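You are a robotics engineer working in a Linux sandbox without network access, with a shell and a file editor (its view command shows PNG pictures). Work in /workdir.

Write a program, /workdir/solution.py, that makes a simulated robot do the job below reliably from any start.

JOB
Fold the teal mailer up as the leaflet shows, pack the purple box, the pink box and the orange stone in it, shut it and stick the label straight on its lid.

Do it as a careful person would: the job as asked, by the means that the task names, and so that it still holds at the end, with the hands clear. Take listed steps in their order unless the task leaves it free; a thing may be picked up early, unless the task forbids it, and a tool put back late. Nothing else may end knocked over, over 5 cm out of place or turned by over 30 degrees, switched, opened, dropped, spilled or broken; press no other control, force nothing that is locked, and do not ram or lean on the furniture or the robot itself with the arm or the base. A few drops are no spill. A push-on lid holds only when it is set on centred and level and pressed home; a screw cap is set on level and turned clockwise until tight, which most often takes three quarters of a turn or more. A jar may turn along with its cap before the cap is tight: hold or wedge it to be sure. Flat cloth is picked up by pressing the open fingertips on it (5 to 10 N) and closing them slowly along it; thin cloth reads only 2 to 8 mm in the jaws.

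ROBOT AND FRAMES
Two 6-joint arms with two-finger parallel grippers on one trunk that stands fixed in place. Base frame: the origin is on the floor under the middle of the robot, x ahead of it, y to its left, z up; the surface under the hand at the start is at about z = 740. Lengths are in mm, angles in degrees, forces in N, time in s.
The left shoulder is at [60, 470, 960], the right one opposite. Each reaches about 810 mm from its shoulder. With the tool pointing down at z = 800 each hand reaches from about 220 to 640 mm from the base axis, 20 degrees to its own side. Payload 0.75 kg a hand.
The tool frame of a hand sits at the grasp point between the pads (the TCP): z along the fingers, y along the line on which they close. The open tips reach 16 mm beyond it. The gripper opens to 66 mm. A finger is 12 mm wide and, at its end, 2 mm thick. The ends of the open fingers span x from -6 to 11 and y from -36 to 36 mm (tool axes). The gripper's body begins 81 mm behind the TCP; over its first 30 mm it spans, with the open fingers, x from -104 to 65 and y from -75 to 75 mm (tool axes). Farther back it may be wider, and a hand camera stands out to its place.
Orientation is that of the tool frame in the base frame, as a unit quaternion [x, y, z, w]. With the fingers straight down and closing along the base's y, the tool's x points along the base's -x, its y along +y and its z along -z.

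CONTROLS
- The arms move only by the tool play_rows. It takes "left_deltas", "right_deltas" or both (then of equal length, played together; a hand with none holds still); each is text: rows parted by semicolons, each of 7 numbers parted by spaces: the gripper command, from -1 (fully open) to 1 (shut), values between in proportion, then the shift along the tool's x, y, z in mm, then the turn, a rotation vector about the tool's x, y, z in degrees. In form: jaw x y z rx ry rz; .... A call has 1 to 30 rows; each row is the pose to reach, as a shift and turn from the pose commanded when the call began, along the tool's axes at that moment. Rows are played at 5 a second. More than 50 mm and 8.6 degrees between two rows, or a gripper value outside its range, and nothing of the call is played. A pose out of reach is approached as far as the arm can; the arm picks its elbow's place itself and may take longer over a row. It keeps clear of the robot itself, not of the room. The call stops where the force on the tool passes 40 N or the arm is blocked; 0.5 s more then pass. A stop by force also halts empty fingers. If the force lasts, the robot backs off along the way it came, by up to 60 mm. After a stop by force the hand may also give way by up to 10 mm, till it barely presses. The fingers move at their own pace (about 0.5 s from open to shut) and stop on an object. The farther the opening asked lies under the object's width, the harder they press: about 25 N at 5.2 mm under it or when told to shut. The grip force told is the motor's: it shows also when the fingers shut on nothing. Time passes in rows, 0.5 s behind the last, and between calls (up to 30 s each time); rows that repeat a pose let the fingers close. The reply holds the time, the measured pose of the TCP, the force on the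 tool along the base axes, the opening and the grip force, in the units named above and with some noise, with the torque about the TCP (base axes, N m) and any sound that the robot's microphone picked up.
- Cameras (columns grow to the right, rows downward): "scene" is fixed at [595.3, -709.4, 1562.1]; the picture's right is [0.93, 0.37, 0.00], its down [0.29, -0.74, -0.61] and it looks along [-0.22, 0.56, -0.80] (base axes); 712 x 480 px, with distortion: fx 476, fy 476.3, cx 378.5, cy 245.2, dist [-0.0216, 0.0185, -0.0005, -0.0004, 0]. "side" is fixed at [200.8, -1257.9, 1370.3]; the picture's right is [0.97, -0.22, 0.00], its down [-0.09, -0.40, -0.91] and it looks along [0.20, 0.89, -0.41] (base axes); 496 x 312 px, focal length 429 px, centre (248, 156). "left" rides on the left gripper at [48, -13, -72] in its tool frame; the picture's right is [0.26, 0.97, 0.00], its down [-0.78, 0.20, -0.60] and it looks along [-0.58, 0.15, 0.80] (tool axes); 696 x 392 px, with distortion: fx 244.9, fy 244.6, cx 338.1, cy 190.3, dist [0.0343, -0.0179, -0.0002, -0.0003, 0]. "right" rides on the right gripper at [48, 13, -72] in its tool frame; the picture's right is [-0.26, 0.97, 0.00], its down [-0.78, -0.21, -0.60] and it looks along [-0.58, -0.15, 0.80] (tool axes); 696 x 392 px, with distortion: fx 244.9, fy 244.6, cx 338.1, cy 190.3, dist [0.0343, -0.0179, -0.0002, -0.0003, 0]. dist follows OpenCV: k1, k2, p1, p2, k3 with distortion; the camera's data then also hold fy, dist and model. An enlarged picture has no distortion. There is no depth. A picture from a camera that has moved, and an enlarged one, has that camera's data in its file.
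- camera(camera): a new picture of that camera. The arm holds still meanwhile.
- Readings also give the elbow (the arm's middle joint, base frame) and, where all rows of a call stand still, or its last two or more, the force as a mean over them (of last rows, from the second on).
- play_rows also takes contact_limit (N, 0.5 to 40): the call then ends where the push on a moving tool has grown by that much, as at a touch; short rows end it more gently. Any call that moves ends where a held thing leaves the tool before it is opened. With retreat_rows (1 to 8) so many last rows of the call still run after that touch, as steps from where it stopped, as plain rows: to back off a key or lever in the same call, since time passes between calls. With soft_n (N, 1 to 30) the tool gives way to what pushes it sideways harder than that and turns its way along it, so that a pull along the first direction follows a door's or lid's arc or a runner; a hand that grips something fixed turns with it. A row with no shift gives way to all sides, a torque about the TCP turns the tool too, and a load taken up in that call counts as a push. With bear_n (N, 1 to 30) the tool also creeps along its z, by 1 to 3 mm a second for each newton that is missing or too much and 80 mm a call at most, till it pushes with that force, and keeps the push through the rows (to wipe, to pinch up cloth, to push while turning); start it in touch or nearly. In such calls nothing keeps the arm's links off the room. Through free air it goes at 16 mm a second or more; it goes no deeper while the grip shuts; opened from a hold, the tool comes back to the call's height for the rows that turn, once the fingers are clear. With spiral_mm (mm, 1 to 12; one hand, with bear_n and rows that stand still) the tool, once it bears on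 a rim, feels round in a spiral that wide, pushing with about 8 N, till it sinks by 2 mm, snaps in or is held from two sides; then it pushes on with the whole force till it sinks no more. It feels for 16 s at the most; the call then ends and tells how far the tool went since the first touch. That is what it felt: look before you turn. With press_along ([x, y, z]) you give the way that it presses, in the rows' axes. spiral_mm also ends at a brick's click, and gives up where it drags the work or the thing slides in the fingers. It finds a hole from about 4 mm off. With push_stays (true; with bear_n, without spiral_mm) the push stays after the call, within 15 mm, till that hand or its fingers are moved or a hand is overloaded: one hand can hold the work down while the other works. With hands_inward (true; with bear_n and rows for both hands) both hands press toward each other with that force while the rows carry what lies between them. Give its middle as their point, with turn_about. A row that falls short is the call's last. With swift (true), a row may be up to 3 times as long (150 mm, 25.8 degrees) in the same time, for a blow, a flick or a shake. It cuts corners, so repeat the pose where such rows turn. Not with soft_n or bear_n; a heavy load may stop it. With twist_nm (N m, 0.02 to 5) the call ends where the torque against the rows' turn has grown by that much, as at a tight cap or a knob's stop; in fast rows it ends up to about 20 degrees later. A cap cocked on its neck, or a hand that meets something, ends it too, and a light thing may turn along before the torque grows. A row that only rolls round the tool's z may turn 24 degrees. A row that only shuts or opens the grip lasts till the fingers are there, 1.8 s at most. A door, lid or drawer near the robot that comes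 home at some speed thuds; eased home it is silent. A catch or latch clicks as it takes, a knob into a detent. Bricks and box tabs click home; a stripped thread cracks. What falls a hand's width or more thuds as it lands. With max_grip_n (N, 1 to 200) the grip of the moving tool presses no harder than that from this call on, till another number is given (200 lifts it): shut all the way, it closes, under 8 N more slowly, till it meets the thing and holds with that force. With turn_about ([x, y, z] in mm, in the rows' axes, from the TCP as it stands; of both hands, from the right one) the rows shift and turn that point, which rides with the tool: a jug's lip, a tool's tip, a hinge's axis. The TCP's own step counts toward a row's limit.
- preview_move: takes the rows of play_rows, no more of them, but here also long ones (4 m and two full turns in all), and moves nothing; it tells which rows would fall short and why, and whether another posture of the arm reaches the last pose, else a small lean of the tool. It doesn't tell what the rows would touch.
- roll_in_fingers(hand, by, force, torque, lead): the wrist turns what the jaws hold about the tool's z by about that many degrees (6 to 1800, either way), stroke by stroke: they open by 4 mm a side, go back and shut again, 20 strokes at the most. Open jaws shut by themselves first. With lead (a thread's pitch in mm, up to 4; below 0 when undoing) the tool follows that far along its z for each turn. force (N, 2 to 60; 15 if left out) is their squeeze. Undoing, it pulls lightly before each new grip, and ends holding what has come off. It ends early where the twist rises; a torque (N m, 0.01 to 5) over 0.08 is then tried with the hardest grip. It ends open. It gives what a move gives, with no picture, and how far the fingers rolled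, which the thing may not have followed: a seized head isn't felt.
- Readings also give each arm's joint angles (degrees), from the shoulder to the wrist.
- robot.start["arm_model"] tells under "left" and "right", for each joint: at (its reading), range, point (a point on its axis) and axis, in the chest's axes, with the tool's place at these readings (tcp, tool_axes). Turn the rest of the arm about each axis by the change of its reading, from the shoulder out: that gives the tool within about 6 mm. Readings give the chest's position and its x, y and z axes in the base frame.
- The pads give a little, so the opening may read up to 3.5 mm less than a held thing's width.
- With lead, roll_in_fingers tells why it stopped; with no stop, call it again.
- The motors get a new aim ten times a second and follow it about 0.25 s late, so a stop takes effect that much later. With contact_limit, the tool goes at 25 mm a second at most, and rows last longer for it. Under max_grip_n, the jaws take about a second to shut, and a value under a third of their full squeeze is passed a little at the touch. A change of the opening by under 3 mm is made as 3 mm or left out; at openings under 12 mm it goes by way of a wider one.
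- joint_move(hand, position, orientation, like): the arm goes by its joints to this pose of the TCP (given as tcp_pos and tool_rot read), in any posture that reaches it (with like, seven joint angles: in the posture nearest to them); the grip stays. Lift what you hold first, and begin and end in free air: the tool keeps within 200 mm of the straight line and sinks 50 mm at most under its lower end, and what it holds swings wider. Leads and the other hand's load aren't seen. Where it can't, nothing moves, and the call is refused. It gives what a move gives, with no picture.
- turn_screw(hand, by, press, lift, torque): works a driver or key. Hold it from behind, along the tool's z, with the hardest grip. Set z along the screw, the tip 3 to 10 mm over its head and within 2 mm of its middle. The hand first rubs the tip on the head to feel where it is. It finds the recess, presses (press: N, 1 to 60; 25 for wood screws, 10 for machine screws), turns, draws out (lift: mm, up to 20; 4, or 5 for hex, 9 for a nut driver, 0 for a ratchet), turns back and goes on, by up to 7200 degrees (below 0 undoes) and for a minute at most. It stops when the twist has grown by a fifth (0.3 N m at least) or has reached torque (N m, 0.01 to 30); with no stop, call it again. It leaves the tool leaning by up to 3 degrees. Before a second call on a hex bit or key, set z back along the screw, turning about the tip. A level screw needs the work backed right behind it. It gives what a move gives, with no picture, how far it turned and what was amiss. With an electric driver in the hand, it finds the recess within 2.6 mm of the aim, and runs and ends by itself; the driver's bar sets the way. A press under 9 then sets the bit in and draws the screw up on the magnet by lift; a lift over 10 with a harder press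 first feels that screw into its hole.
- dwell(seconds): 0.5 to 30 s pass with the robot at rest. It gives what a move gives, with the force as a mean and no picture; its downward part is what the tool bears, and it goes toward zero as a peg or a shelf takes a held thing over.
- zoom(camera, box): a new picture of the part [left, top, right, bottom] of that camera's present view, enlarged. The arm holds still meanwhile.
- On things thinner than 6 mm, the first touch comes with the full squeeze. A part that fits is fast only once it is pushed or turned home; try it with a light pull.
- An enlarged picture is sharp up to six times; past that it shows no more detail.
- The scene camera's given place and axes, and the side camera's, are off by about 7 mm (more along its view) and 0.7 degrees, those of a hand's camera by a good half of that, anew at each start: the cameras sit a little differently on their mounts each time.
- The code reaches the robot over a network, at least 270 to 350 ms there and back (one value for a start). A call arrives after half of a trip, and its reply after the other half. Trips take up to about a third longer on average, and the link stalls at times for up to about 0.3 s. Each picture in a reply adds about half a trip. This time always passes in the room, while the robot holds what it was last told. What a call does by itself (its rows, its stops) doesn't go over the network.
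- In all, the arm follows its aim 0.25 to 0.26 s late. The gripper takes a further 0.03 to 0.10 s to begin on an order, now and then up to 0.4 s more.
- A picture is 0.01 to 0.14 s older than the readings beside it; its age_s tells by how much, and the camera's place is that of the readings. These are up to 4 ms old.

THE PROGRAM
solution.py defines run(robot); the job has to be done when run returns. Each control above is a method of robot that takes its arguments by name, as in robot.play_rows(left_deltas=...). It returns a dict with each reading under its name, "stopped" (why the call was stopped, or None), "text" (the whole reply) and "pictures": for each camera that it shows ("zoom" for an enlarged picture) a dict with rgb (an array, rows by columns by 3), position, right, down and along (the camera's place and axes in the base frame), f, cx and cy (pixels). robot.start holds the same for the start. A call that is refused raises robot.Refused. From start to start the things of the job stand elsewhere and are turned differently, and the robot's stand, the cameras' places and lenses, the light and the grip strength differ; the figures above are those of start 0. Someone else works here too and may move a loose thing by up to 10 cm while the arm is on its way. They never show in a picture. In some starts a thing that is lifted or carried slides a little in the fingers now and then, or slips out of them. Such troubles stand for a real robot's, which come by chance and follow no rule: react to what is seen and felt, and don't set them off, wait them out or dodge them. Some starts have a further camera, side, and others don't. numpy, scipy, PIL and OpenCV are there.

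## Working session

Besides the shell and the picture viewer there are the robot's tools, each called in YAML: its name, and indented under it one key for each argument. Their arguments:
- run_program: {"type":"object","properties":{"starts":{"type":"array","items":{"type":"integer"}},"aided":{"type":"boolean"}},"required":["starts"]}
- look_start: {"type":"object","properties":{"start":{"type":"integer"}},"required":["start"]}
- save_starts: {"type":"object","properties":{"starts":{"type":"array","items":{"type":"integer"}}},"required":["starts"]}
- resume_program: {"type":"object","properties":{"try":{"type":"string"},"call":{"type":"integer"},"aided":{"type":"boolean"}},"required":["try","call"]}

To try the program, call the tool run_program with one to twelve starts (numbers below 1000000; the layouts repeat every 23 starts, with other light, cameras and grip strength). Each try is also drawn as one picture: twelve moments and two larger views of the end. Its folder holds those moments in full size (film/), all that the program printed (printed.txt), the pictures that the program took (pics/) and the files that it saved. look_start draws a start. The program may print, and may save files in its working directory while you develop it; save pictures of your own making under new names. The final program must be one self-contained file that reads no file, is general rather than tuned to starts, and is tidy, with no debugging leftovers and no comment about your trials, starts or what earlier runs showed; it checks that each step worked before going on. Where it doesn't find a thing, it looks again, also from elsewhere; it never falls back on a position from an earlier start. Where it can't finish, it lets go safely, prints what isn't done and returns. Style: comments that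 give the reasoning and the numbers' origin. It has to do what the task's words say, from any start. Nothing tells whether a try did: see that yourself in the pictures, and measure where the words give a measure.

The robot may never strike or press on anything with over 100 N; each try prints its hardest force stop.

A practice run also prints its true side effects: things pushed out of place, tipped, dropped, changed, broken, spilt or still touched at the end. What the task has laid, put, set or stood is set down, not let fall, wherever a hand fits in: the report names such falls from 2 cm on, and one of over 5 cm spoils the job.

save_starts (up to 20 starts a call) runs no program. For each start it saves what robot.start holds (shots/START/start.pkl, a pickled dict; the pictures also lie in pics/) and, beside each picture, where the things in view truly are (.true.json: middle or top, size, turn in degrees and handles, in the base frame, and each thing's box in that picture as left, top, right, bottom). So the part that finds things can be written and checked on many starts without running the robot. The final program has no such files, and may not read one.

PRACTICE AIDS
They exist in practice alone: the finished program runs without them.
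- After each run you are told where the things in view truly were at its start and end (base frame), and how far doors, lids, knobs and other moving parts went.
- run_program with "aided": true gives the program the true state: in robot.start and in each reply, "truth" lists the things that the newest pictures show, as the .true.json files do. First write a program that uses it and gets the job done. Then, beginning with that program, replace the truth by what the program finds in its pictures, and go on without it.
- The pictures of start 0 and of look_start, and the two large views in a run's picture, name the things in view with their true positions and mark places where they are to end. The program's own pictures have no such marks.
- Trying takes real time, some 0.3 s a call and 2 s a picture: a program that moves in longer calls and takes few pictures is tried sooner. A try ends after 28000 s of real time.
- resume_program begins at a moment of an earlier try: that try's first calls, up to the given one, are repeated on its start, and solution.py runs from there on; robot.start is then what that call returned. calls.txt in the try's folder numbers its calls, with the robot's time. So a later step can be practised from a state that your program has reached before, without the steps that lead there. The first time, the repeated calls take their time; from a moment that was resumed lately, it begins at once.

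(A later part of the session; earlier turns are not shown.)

```bash
cd /workdir; ls; wc -l src/*.py; cat src/a_base.py
```

```text
L
build.py
common.py
dev
dry.py
lay.py
m.png
mont.py
off.py
pics
rooms.pkl
runs
shots
solution.py
src
start0
t.py
t1.py
t10.py
t11.py
t12.py
t13.py
t14.py
t15.py
t16.py
t2.py
t3.py
t30.py
t4.py
t40.py
t41.py
t42.py
t43.py
t44.py
t45.py
t5.py
t6.py
t7.py
t8.py
t9.py
truths.pkl
x.py
x2.py
   380 src/a_base.py
   287 src/b_see.py
   147 src/b_things.py
   120 src/c_cal.py
   209 src/d_shape.py
    38 src/e_survey.py
   421 src/f_fold.py
    93 src/g_pack.py
   125 src/h_lid.py
    55 src/i_label.py
   166 src/z_dev.py
  2041 total
import itertools
import re

import cv2
import numpy as np
from scipy.optimize import least_squares
from scipy.spatial import ConvexHull
from scipy.spatial.transform import Rotation

TABLE = 740.0
SIDES = ("left", "right")
UP = np.array([0.0, 0.0, 1.0])


class GiveUp(Exception):
    """A step could not be done, even after trying again."""


# ---------------------------------------------------------------- geometry

def vec(*v):
    return np.array(v, float)


def unit(v):
    v = np.asarray(v, float)
    return v / (np.linalg.norm(v) + 1e-12)


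def cross(a, b):
    return np.array([a[1] * b[2] - a[2] * b[1], a[2] * b[0] - a[0] * b[2], a[0] * b[1] - a[1] * b[0]])


def sind(a):
    return np.sin(np.radians(a))


def cosd(a):
    return np.cos(np.radians(a))


def wrap(a, period=360.0):
    return (a + period / 2) % period - period / 2


def turned(v):
    """Rotation matrix of a rotation vector in degrees."""
    return cv2.Rodrigues(np.radians(np.asarray(v, float)))[0]


def turn_of(R):
    """Rotation vector, in degrees, of a rotation matrix."""
    return Rotation.from_matrix(R).as_rotvec(degrees=True)


def about_z(a):
    return turned([0, 0, a])


def nearest_rotation(M):
    u, _, v = np.linalg.svd(M)
    return u @ v


def tool_axes(z, y):
    """Tool orientation with the fingers along z that close as nearly along y as they can."""
    z = unit(z)
    y = unit(np.asarray(y, float) - z * np.dot(y, z))
    return np.column_stack([cross(y, z), y, z])


def jaw_for(opening):
    return float(np.clip(1 - opening / 33.0, -1, 1))


# ---------------------------------------------------------------- arms

TIP = vec(2.3, 0, 16)            # the middle of the fingertips' ends in the tool frame
JOINTS = [0, 1, 3, 4, 5, 6]      # of the seven angles that are read, the third is a dummy

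# What lies between the motors' readings and the true hand, and how large it may be (one sigma):
# joint zeros, play taken up by the load, play taken up by the last motion, the arm's foot
# (shift, turn), and the camera's seat on the hand (shift, turn).
ZERO, LOAD_PLAY, MOVE_PLAY, FOOT, SEAT = slice(0, 6), slice(6, 12), slice(12, 18), slice(18, 24), slice(24, 30)
ERROR_SIGMA = vec(1.5, 1.5, 1.5, 2.5, 3, 3, 0.01, 0.01, 0.01, 0.4, 0.4, 0.4, 0.3, 0.1, 0.1, 0.2, 0.2, 0.2,
                  10, 10, 10, 0.3, 0.3, 0.5, 4, 4, 4, 0.4, 0.4, 0.4)


# How hard each joint pushes per radian that it is held off its command (N m), from the force readings.
STIFFNESS = vec(60, 270, 260, 20, 70, 20)
# A joint comes to rest this many degrees off its command: SAG for each N m of the arm's weight on it, and
# FRICTION, with 0.06 more for each N m, against its last motion. Fitted to readings after free moves.
SAG = vec(0, 0.134, 0.135, 0.7, 0.4, 0)
FRICTION = vec(0.11, 0.3, 0.25, 0.13, 0.22, 0.17)


class Arm:
    """One arm's kinematics, its calibration, and what was last commanded and read."""

    def __init__(self, side, start):
        self.side = side
        self.sign = 1 if side == "left" else -1
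        model = start["arm_model"][side]
        chest = np.array(start["chest position"], float)
        self.home = np.array(model["at"], float)[JOINTS]
        self.points = np.array(model["point"], float)[JOINTS] + chest
        self.axes = np.array([unit(a) for a in np.array(model["axis"], float)[JOINTS]])
        self.limits = np.array(model["range"], float)[JOINTS] + [3, -3]
        self.home_tcp = np.array(model["tcp"], float) + chest
        self.home_axes = nearest_rotation(np.array(model["tool_axes"], float).T)
        self.error = np.zeros(30)
        self.way = np.zeros(6)                   # the direction in which each joint last moved
        self.extra_lead = np.zeros((2, 6))       # learnt on top of sag and friction, moving down and moving up
        self.q = self.home.copy()
        self.take(start)
        self.command = (self.tcp, self.tcp_axes)
        self.q_command = self.q.copy()
        self.q_aim = self.q.copy()
        self.jaw = jaw_for(self.opening)
        self.lens = vec(48.2, -12.8 * self.sign, -72.3)      # the hand camera in the tool frame
        self.lens_axes = nearest_rotation(np.array([[0.2564, -0.7758, -0.5765], [0.9665, 0.2058, 0.153], [0, -0.5965, 0.8026]]))
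        if side == "right":
            self.lens_axes = np.diag([1, -1, 1]) @ self.lens_axes @ np.diag([-1, 1, 1])

    def chain(self, q):
        """TCP, tool axes, and each joint's point and axis."""
        R, t = np.eye(3), np.zeros(3)
        points, axes = np.empty((6, 3)), np.empty((6, 3))
        for i in range(6):
            points[i], axes[i] = R @ self.points[i] + t, R @ self.axes[i]
            R = R @ turned(self.axes[i] * (q[i] - self.home[i]))
            t = points[i] - R @ self.points[i]
        return R @ self.home_tcp + t, R @ self.home_axes, points, axes

    def load_signs(self, q):
        """Which way the hand's weight pushes each joint (a soft sign of its torque)."""
        tcp, R, points, axes = self.chain(q)
        centre = tcp - 110 * R[:, 2] - 10 * R[:, 0]
        return np.tanh((np.cross(centre - points, -UP) * axes).sum(1) / 12)

    def lead(self, q, way):
        """How far the command has to lie beyond the joint angles q, for joints that move this way."""
        tcp, R, points, axes = self.chain(q)
        # Upper arm, forearm and hand: the last joint that carries each, its weight in N, and its middle.
        parts = ((1, 8, (points[1] + points[2]) / 2), (2, 8, (points[2] + points[4]) / 2), (5, 10, tcp - R @ vec(10, 0, 110)))
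        torque = sum((np.cross(middle - points, -UP) * axes).sum(1) * weight / 1000 * (np.arange(6) <= last) for last, weight, middle in parts)
        return way * (FRICTION + 0.06 * np.abs(torque)) - SAG * torque + np.where(way > 0, self.extra_lead[1], self.extra_lead[0])

    def true_pose(self, q, error=None, way=None, load=None):
        e = self.error if error is None else error
        way = self.way if way is None else way
        load = self.load_signs(q) if load is None else load
        tcp, R = self.chain(q + e[ZERO] + e[LOAD_PLAY] * load - e[MOVE_PLAY] * way)[:2]
        foot = turned(e[FOOT][3:])
        return self.points[0] + foot @ (tcp - self.points[0]) + e[FOOT][:3], foot @ R

    def solve(self, tcp, R, q):
        """Joint angles near q at which the readings would give this pose, and the miss in mm."""
        q = np.array(q, float)
        for _ in range(40):
            t, Q, points, axes = self.chain(q)
            miss = np.r_[tcp - t, 200 * cv2.Rodrigues(R @ Q.T)[0].ravel()]
            if np.abs(miss).max() < 0.05:
                break
            J = np.vstack([np.cross(axes, t - points).T, 200 * axes.T])
            step = np.degrees(np.linalg.solve(J.T @ J + 20 * np.eye(6), J.T @ miss))
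            before, q = q, np.clip(q + step * min(1, 20 / np.abs(step).max()), *self.limits.T)
            if np.abs(q - before).max() < 0.002:
                break
        return q, float(np.linalg.norm(miss))

    def solve_true(self, tcp, R, q):
        """Readings near q at which the hand truly has this pose."""
        e = self.error
        foot = turned(e[FOOT][3:])
        tcp = self.points[0] + foot.T @ (tcp - e[FOOT][:3] - self.points[0])
        q, miss = self.solve(tcp, foot.T @ R, q + e[ZERO])
        return q - e[ZERO] - e[LOAD_PLAY] * self.load_signs(q), miss

    def take(self, reply):
        side = self.side
        self.tcp = np.array(reply[side + "_tcp_pos"], float)
        self.tcp_axes = Rotation.from_quat(reply[side + "_tool_rot"]).as_matrix()
        self.force = np.array(reply[side + "_ft_force"], float)
        self.opening = float(reply[side + "_opening"])
        # The pose is read more finely than the joint angles are.
        q = self.solve(self.tcp, self.tcp_axes, np.array(reply[side + "_joint angles"], float)[JOINTS])[0]
        self.way = np.clip(self.way + (q - self.q) / 0.3 * (np.abs(q - self.q) > 0.06), -1, 1)
        self.q = q

    def camera_pose(self, q, error=None, way=None, load=None):
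        seat = (self.error if error is None else error)[SEAT]
        tcp, R = self.true_pose(q, error, way, load)
        return tcp + R @ (self.lens + seat[:3]), R @ turned(seat[3:]) @ self.lens_axes

    def tip(self):
        """Where the point between the fingertips truly is, and the tool's axes."""
        tcp, R = self.true_pose(self.q)
        return tcp + R @ TIP, R

    def aim(self):
        """Where the fingertips were last sent."""
        tcp, R = self.true_pose(self.q_aim, way=np.zeros(6))
        return tcp + R @ TIP, R

    def posture(self, tip, R, q=None):
        return self.solve_true(tip - R @ TIP, R, self.q if q is None else q)

    def postures(self, stations):
        """Joint angles for many stations at once, in closed form, and the room (mm) left to the arm's limits.

        The shoulder, elbow and wrist bend in one upright plane, and the wrist's three axes meet in a point."""
        tcp, R0, (_, shoulder, elbow, _, wrist, _), _ = self.chain(vec(0, 0, 90, 0, 0, 0))
        a, b = np.linalg.norm(elbow - shoulder), np.linalg.norm(wrist - elbow)
        crook = np.arctan2(*(elbow - shoulder)[::2])
        R = np.array([s[1] for s in stations])
        x, y, h = (np.array([s[0] for s in stations]) - R @ (TIP + R0.T @ (tcp - wrist)) - self.error[FOOT][:3] - shoulder).T
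        span = np.sqrt(x * x + y * y + h * h)
        bend = np.arccos(np.clip((span ** 2 - a * a - b * b) / (2 * a * b), -1, 1))
        heading, upper = np.arctan2(y, x), np.arctan2(np.hypot(x, y), h) - np.arctan2(b * np.sin(bend), a + b * np.cos(bend))
        forearm = Rotation.from_euler("ZY", np.c_[heading, upper + bend - np.pi / 2])
        hand = (forearm.inv() * Rotation.from_matrix(R @ R0.T)).as_euler("XYX")
        mirror = vec(-self.sign, 1, 1, -self.sign, 1, -self.sign)
        q = np.degrees(np.c_[heading, upper - crook, bend + crook, hand]) * mirror - self.error[ZERO]
        # A degree at a joint counts as 3 mm. The wrist must stay bent, or its two rolling joints would spin.
        room = 3 * np.minimum(np.minimum(q - self.limits[:, 0], self.limits[:, 1] - q)[:, [0, 1, 3, 4, 5]].min(1), q[:, 4] - 10)
        return q, np.minimum(room, np.minimum(a + b - 4 - span, span - 170))

    def compliance(self, q):
        """How far the tip moves (mm) and the tool turns (degrees) for each newton on the tip."""
        tcp, R, points, axes = self.chain(q)
        lever = np.cross(axes, tcp + R @ TIP - points)
        bend = lever / 1000 / STIFFNESS[:, None]
        return lever.T @ bend, np.degrees(axes.T @ bend)

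    def pushing(self, station, force):
        """The station to aim at so that the tips, held back at this one, push with the force."""
        shift, turn = self.compliance(self.posture(*station[:2], self.q_aim)[0])
        return (station[0] + shift @ force, turned(turn @ force) @ station[1]) + tuple(station[2:])


class Rig:
    """The robot, moved in true fingertip poses."""

    load = None

    def __init__(self, robot):
        self.robot = robot
        self.arms = {side: Arm(side, robot.start) for side in SIDES}
        self.reply = robot.start

    def call(self, name, **arguments):
        self.reply = getattr(self.robot, name)(**arguments)
        if "left_tcp_pos" in self.reply:
            for arm in self.arms.values():
                arm.take(self.reply)
        return self.reply

    def joint_path(self, arm, stations, step, turn, glide):
        """Joint angles and jaw, row by row, through stations (tip, axes[, jaw]) on straight lines.

        The jaw takes its new value as the hand sets out for a station, or glides to it on the way."""
        (tip, R), q, jaw, rows = arm.aim(), arm.q_aim, arm.jaw, []
        for station in stations:
            goal, Q = np.asarray(station[0], float), station[1]
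            before, jaw = jaw, station[2] if len(station) > 2 else jaw
            swing, spread = turn_of(R.T @ Q), (jaw - before) * glide
            n = max(1, int(np.ceil(max(np.linalg.norm(goal - tip) / step, np.linalg.norm(swing) / turn, 33 * abs(spread) / step) - 0.01)))
            for f in np.arange(1, n + 1) / n:
                q, miss = arm.posture(tip + (goal - tip) * f, R @ turned(swing * f), q)
                if miss > 6:
                    raise GiveUp(f"the {arm.side} hand cannot reach {np.round(goal)}")
                rows.append((q, jaw - spread * (1 - f)))
            tip, R = goal, Q
        return rows

    def move(self, left=None, right=None, step=30.0, turn=6.0, settle=0, glide=False, **options):
        """Lead the fingertips through stations. Returns False where the robot stopped short."""
        paths = {side: self.joint_path(self.arms[side], stations, step, turn, glide)
                 for side, stations in zip(SIDES, (left, right)) if stations}
        done = self.play(paths, **options)
        for _ in range(settle if done else 0):
            off = {side: [path[-1]] for side, path in paths.items() if self.lag(side) > 1.2}
            if not off:
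                break
            done = self.play(off, from_reading=True)
        return done

    def anchor(self, side):
        """Rows count from the last command, which no reading tells. In free air a move by the joints sets it anew."""
        arm = self.arms[side]
        tcp, R = arm.command
        like = np.zeros(7)
        like[JOINTS] = arm.q_command
        try:
            self.call("joint_move", hand=side, position=tcp.tolist(), orientation=Rotation.from_matrix(R).as_quat().tolist(), like=like.tolist())
        except self.robot.Refused:
            pass

    def lag(self, side):
        arm = self.arms[side]
        return float(np.linalg.norm(arm.tip()[0] - arm.aim()[0]))

    def play(self, paths, from_reading=False, free=True, **options):
        """Play joint paths, leading each joint by what its friction will cost."""
        count = max(len(path) for path in paths.values())
        commands, ways = {}, {}
        for side, path in paths.items():
            arm = self.arms[side]
            path = path + [path[-1]] * (count - len(path))
            last = arm.q - arm.error[MOVE_PLAY] * arm.way if from_reading else arm.q_aim
            lead, way, run = arm.q_command - last, np.zeros(6), np.zeros(6)
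            commands[side] = []
            for q, jaw in path:
                change = q - last
                moving = np.abs(change) > 0.06
                run = np.where(moving, np.where(np.sign(change) == way, run, 0) + np.abs(change), run)
                way = np.where(moving, np.sign(change), way)
                last = np.where(moving, q, last)
                lead = np.where(moving, arm.lead(q, way) + arm.error[MOVE_PLAY] * way, lead)
                commands[side].append((q, last + lead, jaw))
            ways[side] = way * (run > 1.5)
        if not self.send(commands, options):
            return False
        for side, way in ways.items() if free else ():
            arm = self.arms[side]
            surprise = np.clip(arm.q_command - arm.q - arm.lead(arm.q, way), -0.5, 0.5)
            arm.extra_lead += 0.12 * surprise * np.array([way < 0, way > 0])
        return True

    def within_limits(self, commands):
        """Rows as (aim, command, jaw, TCP, axes), split where a step would pass 50 mm or 8.6 degrees."""
        rows = {side: [] for side in commands}
        before = {side: (self.arms[side].q_aim, self.arms[side].q_command, *self.arms[side].command) for side in commands}
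        for k in range(len(next(iter(commands.values())))):
            parts = 1
            for side in commands:
                tcp, R = self.arms[side].chain(commands[side][k][1])[:2]
                parts = max(parts, np.linalg.norm(tcp - before[side][2]) / 44,
                            np.linalg.norm(turn_of(before[side][3].T @ R)) / 7.6)
            parts = int(np.ceil(parts))
            for side in commands:
                aim, command, jaw = commands[side][k]
                old_aim, old, old_tcp, old_R = before[side]
                tcp, R = self.arms[side].chain(command)[:2]
                for f in np.arange(1, parts + 1) / parts:
                    rows[side].append((old_aim + f * (aim - old_aim), old + f * (command - old), jaw,
                                       old_tcp + f * (tcp - old_tcp), old_R @ turned(f * turn_of(old_R.T @ R))))
                before[side] = (aim, command, tcp, R)
        return rows

    def send(self, commands, options):
        """Play rows of (aim, command, jaw), 30 at a call. Returns False where the robot stopped short."""
        while any(commands.values()):
            rows = self.within_limits(commands)
            resting = {side: (arm.q_aim, arm.q_command, arm.jaw) for side, arm in self.arms.items() if side not in rows}
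            texts = {}
            for side, part in rows.items():
                arm = self.arms[side]
                tcp, R = arm.command
                texts[side + "_deltas"] = "; ".join(
                    " ".join(f"{v:.3f}" for v in np.r_[jaw, R.T @ (p - tcp), turn_of(R.T @ Q)]) for _, _, jaw, p, Q in part[:30])
                arm.q_aim, arm.q_command, arm.jaw, *arm.command = part[:30][-1]
            reply = self.call("play_rows", **texts, **options)
            short = [arm for side, arm in self.arms.items() if reply["stopped"] or f"{side} hand out of reach" in reply["text"]]
            for arm in short:
                # The robot has set its command back to where the tool was, and the arm has sagged from there.
                arm.q_aim, arm.q_command = arm.q.copy(), arm.q + arm.lead(arm.q, np.zeros(6))
                arm.command = arm.chain(arm.q_command)[:2]
                self.anchor(arm.side)
            # Card that slides between half-open jaws counts as a lost load. That is no reason to stop.
            slipped = re.search(r"stopped in row (\d+)[^:]*: the held thing left", reply["text"])
            if short and (self.load or not slipped):
                return False
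            if slipped:
                commands = {side: [row[:3] for row in part[min(int(slipped[1]), len(part) - 1):]] for side, part in rows.items()}
                commands.update({side: [row] * len(next(iter(commands.values()))) for side, row in resting.items()})
            else:
                commands = {side: [row[:3] for row in part[30:]] for side, part in rows.items()}
        return True
```

```bash
cd /workdir; cat src/b_see.py src/b_things.py
```

```text
# ---------------------------------------------------------------- pictures

class View:
    """A picture with its camera. p and R (right, down, along) are the best known true pose."""

    def __init__(self, picture, white=1.0):
        self.rgb = np.asarray(picture["rgb"])[..., :3]
        self.p = np.array(picture["position"], float)
        self.R = nearest_rotation(np.column_stack([picture["right"], picture["down"], picture["along"]]).astype(float))
        self.f = vec(picture["f"], picture.get("fy", picture["f"]))
        self.centre = vec(picture["cx"], picture["cy"]) - 0.5
        self.dist = np.array(picture.get("dist", np.zeros(5)), float)
        self.balance(white)

    def balance(self, white):
        """Work out the colours, given how grey looks to this camera."""
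        smooth = cv2.GaussianBlur((self.rgb / white).astype(np.float32), (0, 0), 0.6)
        red, green, blue = smooth[..., 0], smooth[..., 1], smooth[..., 2]
        # The card has half as much red as green and blue, under any of the lights; greys give 0.
        self.teal = (0.7 * green + 0.3 * blue - red) / (green + red + 30)
        self.hue = np.log((smooth[..., ::2] + 5) / (smooth[..., 1:2] + 5))
        self.bright = smooth.max(2)
        self.red = red
        # The robot and the feeder are black or dark grey, and tell nothing about what is behind them.
        self.blind = (self.bright < 60) | ((self.bright < 125) & (np.abs(self.hue).max(2) < 0.18))

    def seen(self, image, points):
        """An image's values at these points of the room; NaN where they are out of view."""
        ahead = (points - self.p) @ self.R[:, 2] > 0.45 * np.linalg.norm(points - self.p, axis=-1)
        return sample(image, np.where(ahead[..., None], self.project(points), -99))

    def project(self, points, p=None, R=None):
        local = (points - (self.p if p is None else p)) @ (self.R if R is None else R)
        depth = np.maximum(local[..., 2], 1e-3)
        x, y = local[..., 0] / depth, local[..., 1] / depth
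        k1, k2, p1, p2, k3 = self.dist
        r = np.minimum(x * x + y * y, 3.2)       # beyond the picture's corners the polynomial folds back
        gain = 1 + r * (k1 + r * (k2 + r * k3))
        return np.stack([x * gain + 2 * p1 * x * y + p2 * (r + 2 * x * x),
                         y * gain + p1 * (r + 2 * y * y) + 2 * p2 * x * y], -1) * self.f + self.centre

    def rays(self, pixels):
        K = np.array([[self.f[0], 0, self.centre[0]], [0, self.f[1], self.centre[1]], [0, 0, 1]])
        flat = cv2.undistortPoints(np.asarray(pixels, float).reshape(-1, 1, 2), K, self.dist)[:, 0]
        return np.c_[flat, np.ones(len(flat))] @ self.R.T

    def on_plane(self, pixels, z):
        rays = self.rays(pixels)
        return self.p + rays * ((z - self.p[2]) / np.minimum(rays[:, 2:], -1e-3))


def sample(image, pixels):
    """Bilinear lookup; NaN outside the picture."""
    pixels = np.clip(pixels, -1e4, 1e4).astype(np.float32)
    shape = pixels.shape[:-1]
    if pixels.size == 0:
        return np.zeros(shape + image.shape[2:], np.float32)
    grid = pixels if pixels.ndim == 3 else pixels.reshape(-1, 1, 2)
    found = cv2.remap(image.astype(np.float32, copy=False), grid, None, cv2.INTER_LINEAR, borderValue=(np.nan,) * 4)
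    return found.reshape(shape + image.shape[2:])


# ---------------------------------------------------------------- the mailer

# The blank in its own frame: origin in the middle of the floor panel, X to the right along the
# box, Y towards the lid. Measured on rectified pictures of the flat card, which is 3 mm thick.
CARD = 3.0
HALF_X, HALF_Y, WALL = 93.3, 52.6, 58.0


def mirrored(half):
    return half + [(-x, y) for x, y in half[::-1] if x]


def panels():
    """name: (parent, a point on its crease, the way from the crease into the panel, outline)."""
    made = {
        "floor": (None, (0, 0), (0, 1), mirrored([(HALF_X, -HALF_Y), (HALF_X, HALF_Y)])),
        "front": ("floor", (0, -HALF_Y), (0, -1), mirrored([(0, -100), (7, -103), (10, -110), (91, -110), (91, -HALF_Y)])),
        "back": ("floor", (0, HALF_Y), (0, 1), mirrored([(91, HALF_Y), (91, 111.5)])),
        "lid": ("back", (0, 110.7), (0, 1), mirrored([(83, 111.5), (83, 213)])),
        "flap": ("lid", (0, 211.7), (0, 1), mirrored([(78, 213), (78, 240), (76, 250), (71, 257.5), (63, 262.5), (54, 264)])),
    }
    ear = [(91, 55), (135, 55), (139.5, 59), (139.5, 93), (114, 108), (91, 108.5)]
    for s, tag in ((-1, "L"), (1, "R")):
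        for name, parent, crease, outline in (
                ("front ear", "front", 90.0, [(x, -y) for x, y in ear]),
                ("back ear", "back", 90.0, ear),
                ("wing", "lid", 82.0, [(83, 113), (100, 118.5), (110, 126.5), (120, 139), (132, 157), (132, 189), (83, 205)]),
                ("outer", "floor", HALF_X, [(HALF_X, -54), (152.5, -54), (152.5, 54), (HALF_X, 54)]),
                ("top", "outer " + tag, 151.3, [(152.5, -50), (158.2, -49.7), (158.2, 49.7), (152.5, 50)]),
                ("inner", "top " + tag, 158.2, [(158.2, -49.7), (215.2, -46.7), (215.2, 46.7), (158.2, 49.7)])):
            made[f"{name} {tag}"] = (parent, (s * crease, 0), (s, 0), [(s * x, y) for x, y in outline])
    return {name: (parent, vec(*at, 0), vec(*way, 0), np.array(outline, float))
            for name, (parent, at, way, outline) in made.items()}


PANELS = panels()


def rim_samples():
    """Points every 4 mm round each panel: panel name, point, outward normal, and whether the edge is cut."""
    found = {}
    for name, (_, _, _, outline) in PANELS.items():
        turn = np.sign(cv2.contourArea(outline.astype(np.float32), True))
        points, normals = [], []
        for a, b in zip(outline, np.roll(outline, -1, 0)):
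            length = np.linalg.norm(b - a)
            if length >= 7:
                along = (b - a) / length
                for t in np.linspace(2.5, length - 2.5, max(1, int(length / 4))):
                    points.append(np.r_[a + along * t, 0])
                    normals.append(vec(along[1], -along[0], 0) * turn)
        found[name] = np.array(points), np.array(normals)
    return found


RIMS = rim_samples()


class Mailer:
    """Where the mailer lies and how far each crease is folded."""

    def __init__(self, x, y, yaw, angles=None):
        self.x, self.y, self.yaw = x, y, yaw
        self.angles = dict(angles or {name: 0.0 for name in PANELS if name != "floor"})

    def copy(self, **changes):
        made = Mailer(self.x, self.y, self.yaw, self.angles)
        made.__dict__.update(changes)
        return made

    def folded(self, angles):
        return Mailer(self.x, self.y, self.yaw, {**self.angles, **angles})

    @property
    def axes(self):
        return about_z(self.yaw)

    def at(self, x, y, z):
        """A point of the box's frame (z above the table) in the robot's frame."""
        return self.axes @ vec(x, y, z) + vec(self.x, self.y, TABLE)

    def local(self, point):
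        return (np.asarray(point, float) - vec(self.x, self.y, TABLE)) @ self.axes

    def frames(self):
        """For each panel the rotation and shift that take the flat blank's mid-plane to its place."""
        frames = {"floor": (self.axes, vec(self.x, self.y, TABLE + CARD / 2))}
        for name, (parent, crease, way, _) in PANELS.items():
            if parent:
                R, t = frames[parent]
                fold = turned(cross(way, UP) * self.angles[name])
                frames[name] = (R @ fold, t + R @ (crease - fold @ crease))
        return frames

    def on(self, name, x, y, z=0.0):
        """Where the blank's point (x, y) on this panel is, z off its mid-plane towards the inner face."""
        R, t = self.frames()[name]
        return R @ vec(x, y, z) + t


def inside(outline, points):
    """Which of the 2D points lie in the polygon."""
    a, b = outline, np.roll(outline, -1, 0)
    x, y = points[:, :1], points[:, 1:2]
    straddles = (a[:, 1] > y) != (b[:, 1] > y)
    with np.errstate(divide="ignore", invalid="ignore"):
        beyond = x < a[:, 0] + (y - a[:, 1]) * (b[:, 0] - a[:, 0]) / (b[:, 1] - a[:, 1])
    return (straddles & beyond).sum(1) % 2 == 1


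def card_along(frames, eye, points):
    """How far along the ray from the eye through each point (1 = the point) the first panel lies."""
    first = np.full(len(points), np.inf)
    for name, (R, t) in frames.items():
        origin, rays = (eye - t) @ R, (points - eye) @ R
        outline = PANELS[name][3]
        for face in (-CARD / 2, CARD / 2):
            with np.errstate(divide="ignore", invalid="ignore"):
                reach = (face - origin[2]) / rays[:, 2]
            hits = origin[:2] + rays[:, :2] * reach[:, None]
            near = np.flatnonzero((reach > 0) & (reach < first) & (hits > outline.min(0)).all(1) & (hits < outline.max(0)).all(1))
            near = near[inside(outline, hits[near])]
            first[near] = reach[near]
    return first


def outline_points(mailer, view, p, R):
    """The points of the card's faces that lie on its outline in this view.

    Returns their panel's name, their place on the blank, their pixels and the outline's normal there."""
    frames = mailer.frames()
    names, spots, points, normals, tangents = [], [], [], [], []
    for name, (Q, t) in frames.items():
        rim, out = RIMS[name]
        rim = rim + UP * CARD / 2 * np.sign((p - t) @ Q[:, 2])
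        names += [name] * len(rim)
        spots.append(rim)
        points.append(rim @ Q.T + t)
        normals.append(out @ Q.T)
        tangents.append(np.cross(out, UP) @ Q.T)
    names, spots, points, normals, tangents = np.array(names), *map(np.vstack, (spots, points, normals, tangents))
    pixels = view.project(points, p, R)
    height, width = view.teal.shape
    keep = ((points - p) @ R[:, 2] > 25) & (pixels > 4).all(1) & (pixels < (width - 5, height - 5)).all(1)
    names, spots, points, normals, tangents, pixels = (a[keep] for a in (names, spots, points, normals, tangents, pixels))
    sight = points - p
    sight /= np.linalg.norm(sight, axis=1)[:, None]
    side = np.cross(tangents, sight)
    side /= np.linalg.norm(side, axis=1)[:, None] + 1e-9
    facing = (side * normals).sum(1)
    side *= np.sign(facing)[:, None]
    keep = (np.abs(facing) > 0.15) & np.isinf(card_along(frames, p, points + 4 * side))
    along = view.project(points + 0.5 * tangents, p, R) - pixels
    across = np.c_[along[:, 1], -along[:, 0]] / (np.linalg.norm(along, axis=1)[:, None] + 1e-9)
    across *= np.sign((across * (view.project(points + 0.5 * side, p, R) - pixels)).sum(1))[:, None]
    return names[keep], spots[keep], pixels[keep], across[keep]


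def teal_edges(view, pixels, across, reach):
    """Along each normal the nearest strong step from teal to something that is not the (black) robot."""
    steps = np.arange(-reach - 4, reach + 4.1, 0.5)
    line = pixels[:, None] + across[:, None] * steps[None, :, None]
    teal, red = sample(view.teal, line), sample(view.red, line)
    drop = np.nan_to_num(teal[:, 6:-10] - teal[:, 10:-6])
    clean = (teal[:, 2:-14] > 0.13) & (teal[:, 14:-2] < 0.08) & (red[:, 16:] > 62)
    rank = np.where(clean, drop * (1 - 0.4 * np.abs(steps[8:-8]) / reach), 0)
    best, rows = rank.argmax(1), np.arange(len(pixels))
    window = np.clip(best[:, None] + np.arange(-3, 4), 0, drop.shape[1] - 1)
    weight = np.maximum(drop[rows[:, None], window], 0) ** 2 + 1e-9
    offset = (weight * steps[8:-8][window]).sum(1) / weight.sum(1)
    return pixels + across * offset[:, None], rank[rows, best] > 0.05


def fit_mailer(mailer, views, loose, camera_sigma, reaches=(24, 14, 8, 5, 3, 3)):
    """Fit the mailer's outline to the views.

    loose maps "x", "y", "yaw" and crease names to how far each may be off (one sigma); each camera may be
    off by camera_sigma (mm, degrees). Returns the fitted mailer, the cameras' poses, and details of the fit."""
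    keys = list(loose)
    sigma = np.r_[[loose[k] for k in keys], np.tile(np.repeat(camera_sigma, 3), len(views))]
    x = np.zeros(len(sigma))

    def state(x):
        made = mailer.copy()
        for key, change in zip(keys, x):
            if key in made.angles:
                made.angles[key] += change
            else:
                setattr(made, key, getattr(made, key) + change)
        shifts = x[len(keys):].reshape(-1, 6)
        return made, [(v.p + d[:3], turned(d[3:]) @ v.R) for v, d in zip(views, shifts)]

    def misses(x, matches):
        made, poses = state(x)
        frames = made.frames()
        out = []
        for view, pose, (groups, spots, target, across) in zip(views, poses, matches):
            points = np.empty_like(spots)
            for name, rows in groups.items():
                points[rows] = spots[rows] @ frames[name][0].T + frames[name][1]
            out.append(((view.project(points, *pose) - target) * across).sum(1))
        return np.concatenate(out)

    for reach in reaches:
        made, poses = state(x)
        matches, expected = [], 0
        for view, pose in zip(views, poses):
            names, spots, pixels, across = outline_points(made, view, *pose)
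            target, seen = teal_edges(view, pixels, across, reach)
            expected += int((sample(view.red, pixels + 3 * across) > 62).sum() + (sample(view.teal, pixels + 3 * across) > 0.13).sum())
            groups = {name: np.flatnonzero(names[seen] == name) for name in set(names[seen])}
            matches.append((groups, spots[seen], target[seen], across[seen]))
        scale = max(0.7, reach / 5)
        for _ in range(2):
            miss = misses(x, matches)
            J = np.column_stack([(misses(x + d, matches) - miss) / 0.02 for d in 0.02 * np.eye(len(x))])
            # Neighbouring points err alike, so a point counts as much as a pixel error of twice the scale.
            weight = 1 / (1 + (miss / scale) ** 2) / (2 * scale) ** 2
            information = (J.T * weight) @ J
            x = x - np.linalg.solve(information + np.diag(sigma ** -2.0), (J.T * weight) @ miss + x / sigma ** 2)
    good = int((np.abs(misses(x, matches)) < 1.5).sum())
    spread = np.sqrt(np.diag(np.linalg.inv(information + np.diag(sigma ** -2.0))))
    return (*state(x), dict(good=good, share=good / max(expected, 1), information=information, spread=dict(zip(keys, spread))))


# ---------------------------------------------------------------- finding things

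GOODS = {"orange stone": (83, 53, 18), "pink box": (78, 40, 16), "purple box": (118, 28, 16)}
HUES = {"orange stone": (0.36, -0.36), "pink box": (0.46, 0.20), "purple box": (0.21, 0.42)}     # log of red and blue over green
LABEL = vec(100, 92)
FEED = TABLE + 75        # the height at which the feeder offers the label
WHOLE_TABLE = ((150, -750), (800, 650))


def oblong(x, y0, y1=None):
    y0, y1 = (-y0, y0) if y1 is None else (y0, y1)
    return np.array([(-x, y0), (x, y0), (x, y1), (-x, y1)], float)


def oval(x, y):
    return np.array([(x * cosd(a), y * sind(a)) for a in range(0, 360, 15)])


def region(middle, radius):
    return middle[:2] - radius, middle[:2] + radius


def level_grid(area, cell, z):
    """Points of a level plane: rows run along x, columns along y."""
    return np.stack(np.meshgrid(*[np.arange(a, b, cell) for a, b in zip(*area)], [z], indexing="ij"), -1)[:, :, 0].astype(float)


def vote(values):
    """The mean of what the views say (1 for, -1 against), drawn towards 0 where few say anything."""
    values = np.nan_to_num(values)
    return values.sum(0) / ((values != 0).sum(0) + 0.2)


def match(evidence, pattern, area, yaws, cell):
    """Lay a pattern of (weight, outline) parts at every place and turn on the evidence, a function of level points.

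    Returns the score, which is 1 for a perfect match, the place and the turn."""
    half = int(max(np.linalg.norm(outline, axis=1).max() for _, outline in pattern) / cell) + 1
    points = level_grid((np.subtract(area[0], half * cell), np.add(area[1], half * cell)), cell, 0)
    image, best = evidence(points).astype(np.float32), (-np.inf, None, None)
    for yaw in yaws:
        template = np.zeros((2 * half + 1,) * 2, np.float32)
        for weight, outline in pattern:
            corners = (outline @ about_z(yaw)[:2, :2].T)[:, ::-1] / cell + half
            cv2.fillPoly(template, [np.round(16 * corners).astype(np.int32)], weight, shift=4)
        score = cv2.matchTemplate(image, template, cv2.TM_CCORR) / np.abs(template).sum()
        row, column = np.unravel_index(score.argmax(), score.shape)
        if score[row, column] > best[0]:
            best = (score[row, column], points[row + half, column + half, :2], wrap(yaw))
    return best


def match_finely(evidence, pattern, area, period):
    _, place, yaw = match(evidence, pattern, area, range(0, period, 6), 4)
    return match(evidence, pattern, region(place, 7), yaw + np.arange(-8, 8.1, 0.5), 0.7)


def find_blank(views):
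    """Search every place and turn for the flat blank. Returns it and how well it matched."""
    def evidence(points):
        return vote([view.seen(np.where(view.teal > 0.13, 1.0, -1.0 * (view.red > 75)), points + UP * (TABLE + CARD)) for view in views])

    outlines = [outline for *_, outline in PANELS.values()]
    pattern = [(-1, o + 14 * np.sign(o - o.mean(0))) for o in outlines] + [(1, o) for o in outlines]
    score, place, yaw = match(evidence, pattern, WHOLE_TABLE, range(0, 360, 4), 5)
    return Mailer(*place, yaw), score


def coloured(view, name):
    """From -1 to 1: whether each pixel has this thing's colour. Its white print is filled in."""
    hue = unit(HUES[name])
    along, across = view.hue @ hue, np.abs(view.hue @ (hue[1], -hue[0]))
    has = np.clip(along / 0.12 - 2, -1, 1) * ~view.blind
    return np.where(across < 0.36 * along + 0.02, has, -1.0 * ~view.blind)


def find_goods(views, name, area=WHOLE_TABLE, base=TABLE):
    """Where one of the goods lies, and how well it matched."""
    length, width, height = GOODS[name]
    shape, heights = (oval, (0.3, 0.7)) if "stone" in name else (oblong, (0, 1))
    images = [coloured(view, name) for view in views]

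    def evidence(points):
        # A point is under the thing where both the thing's foot and its top there have its colour.
        return vote([np.minimum(*(view.seen(image, points + UP * (base + height * h)) for h in heights)) for view, image in zip(views, images)])

    pattern = [(-1, shape(length / 2 + 6, width / 2 + 6)), (1, shape(length / 2, width / 2)), (0.3, shape(length / 2 - 6, width / 2 - 6))]
    score, place, yaw = match_finely(evidence, pattern, area, 180)
    return Thing((*place, base + height / 2), yaw, GOODS[name]), score


def find_label(views, area=WHOLE_TABLE):
    """Where the white label lies on its dark feeder, and how well it matched."""
    def evidence(points):
        # The fingers darken a part of each picture, so where there are many, half of them are enough to call a point light.
        light = vote([np.clip(view.seen(view.bright, points + UP * FEED) / 25 - 5.6, -1, 1) for view in views])
        return np.minimum(1, 2 * light + 1) if len(views) > 3 else light

    pattern = [(0.7, oblong(80, -50, 115)), (0, oblong(62, -16, 97)), (-1, oblong(58, -12, 93)), (1, oblong(*LABEL / 2)), (0.3, oblong(42, 38)), (0, oblong(35, -36, -18))]
    score, place, yaw = match_finely(evidence, pattern, area, 360)
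    return Thing((*place, FEED - 3), yaw, (*LABEL, 8)), score


def find_leaflet(views):
    """The leaflet on its stand, and how well it matched: two rows of five teal drawings on a page that leans back."""
    drawings = [(u + du, w) for u in range(-162, 163, 81) for du in (-18, 0, 18) for w in (58, 72, 188, 202)]
    paper = [(u, w) for u in range(-200, 201, 20) for w in (12, 132)]
    page = np.array([(u, w * cosd(63), w * sind(63)) for u, w in drawings + paper])
    images = [np.clip(view.teal / 0.04 - 1, -1, 1) * ~view.blind for view in views]

    def search(area, cell, yaws):
        feet, best = level_grid(area, cell, TABLE).reshape(-1, 1, 3), (-np.inf, None, None)
        for yaw in yaws:
            votes = vote([view.seen(image, feet + page @ about_z(yaw).T) for view, image in zip(views, images)])
            score = (votes[:, :len(drawings)].mean(1) - votes[:, len(drawings):].mean(1)) / 2
            best = max(best, (score.max(), feet[score.argmax(), 0], yaw), key=lambda b: b[0])
        return best

    _, foot, yaw = search(((400, -600), (800, 400)), 16, (-100, -90, -80))
    score, foot, yaw = search(region(foot, 24), 4, yaw + np.arange(-6, 7, 2))
    leaflet = Thing(foot + about_z(yaw) @ vec(0, 88, 132), yaw, (426, 200, 265))
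    leaflet.solid = Solid([[foot + leaflet.axes @ vec(*corner, z) for corner in oblong(213, y, 188)] for y, z in ((-12, 0), (122, 268))])
    return leaflet, score


def find_table(views, mailer):
    """The corners of the table's top within reach: the light grey oblong, square to the robot, that the blank lies on."""
    points = level_grid(((100, -900), (650, 900)), 4, TABLE)
    grey = vote([view.seen(np.where((np.abs(view.hue).max(2) < 0.07) | (view.teal > 0.13), 1.0, -1.0) * ~view.blind, points) for view in views])
    # The blank may hang over the edge, so it does not count. Other things cover only a part of any line across the table.
    for _, _, _, outline in PANELS.values():
        grey[inside(outline, mailer.local(points.reshape(-1, 3))[:, :2]).reshape(grey.shape)] = np.nan
    middle = int((mailer.y + 900) / 4)
    front = np.cumsum(np.nanpercentile(grey[:80, middle - 100:middle + 60], 60, axis=1) - 0.6).argmin()
    lines = np.nanpercentile(grey[front:], 70, axis=0) - 0.8
    right, left = (mailer.y + s * 4 * np.cumsum(lines[middle::s]).argmax() for s in (-1, 1))
    return vec(points[front, 0, 0] + 2, right), vec(800, left)


def grey_of(views, mailer):
    """How a camera shows the grey table beside the flat blank."""
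    spots = np.array([mailer.at(s * x, y, 0) for s in (1, -1) for x, y in ((180, 75), (180, -75), (160, 120), (160, 170), (120, 230), (100, 260), (235, 0))])
    colours = np.vstack([view.seen(view.rgb, spots) for view in views])
    colours = colours[(np.nan_to_num(colours).min(1) > 120) & (colours.max(1) < 250)]
    return np.median(colours / colours.mean(1, keepdims=True), 0) if len(colours) > 3 else 1.0
```

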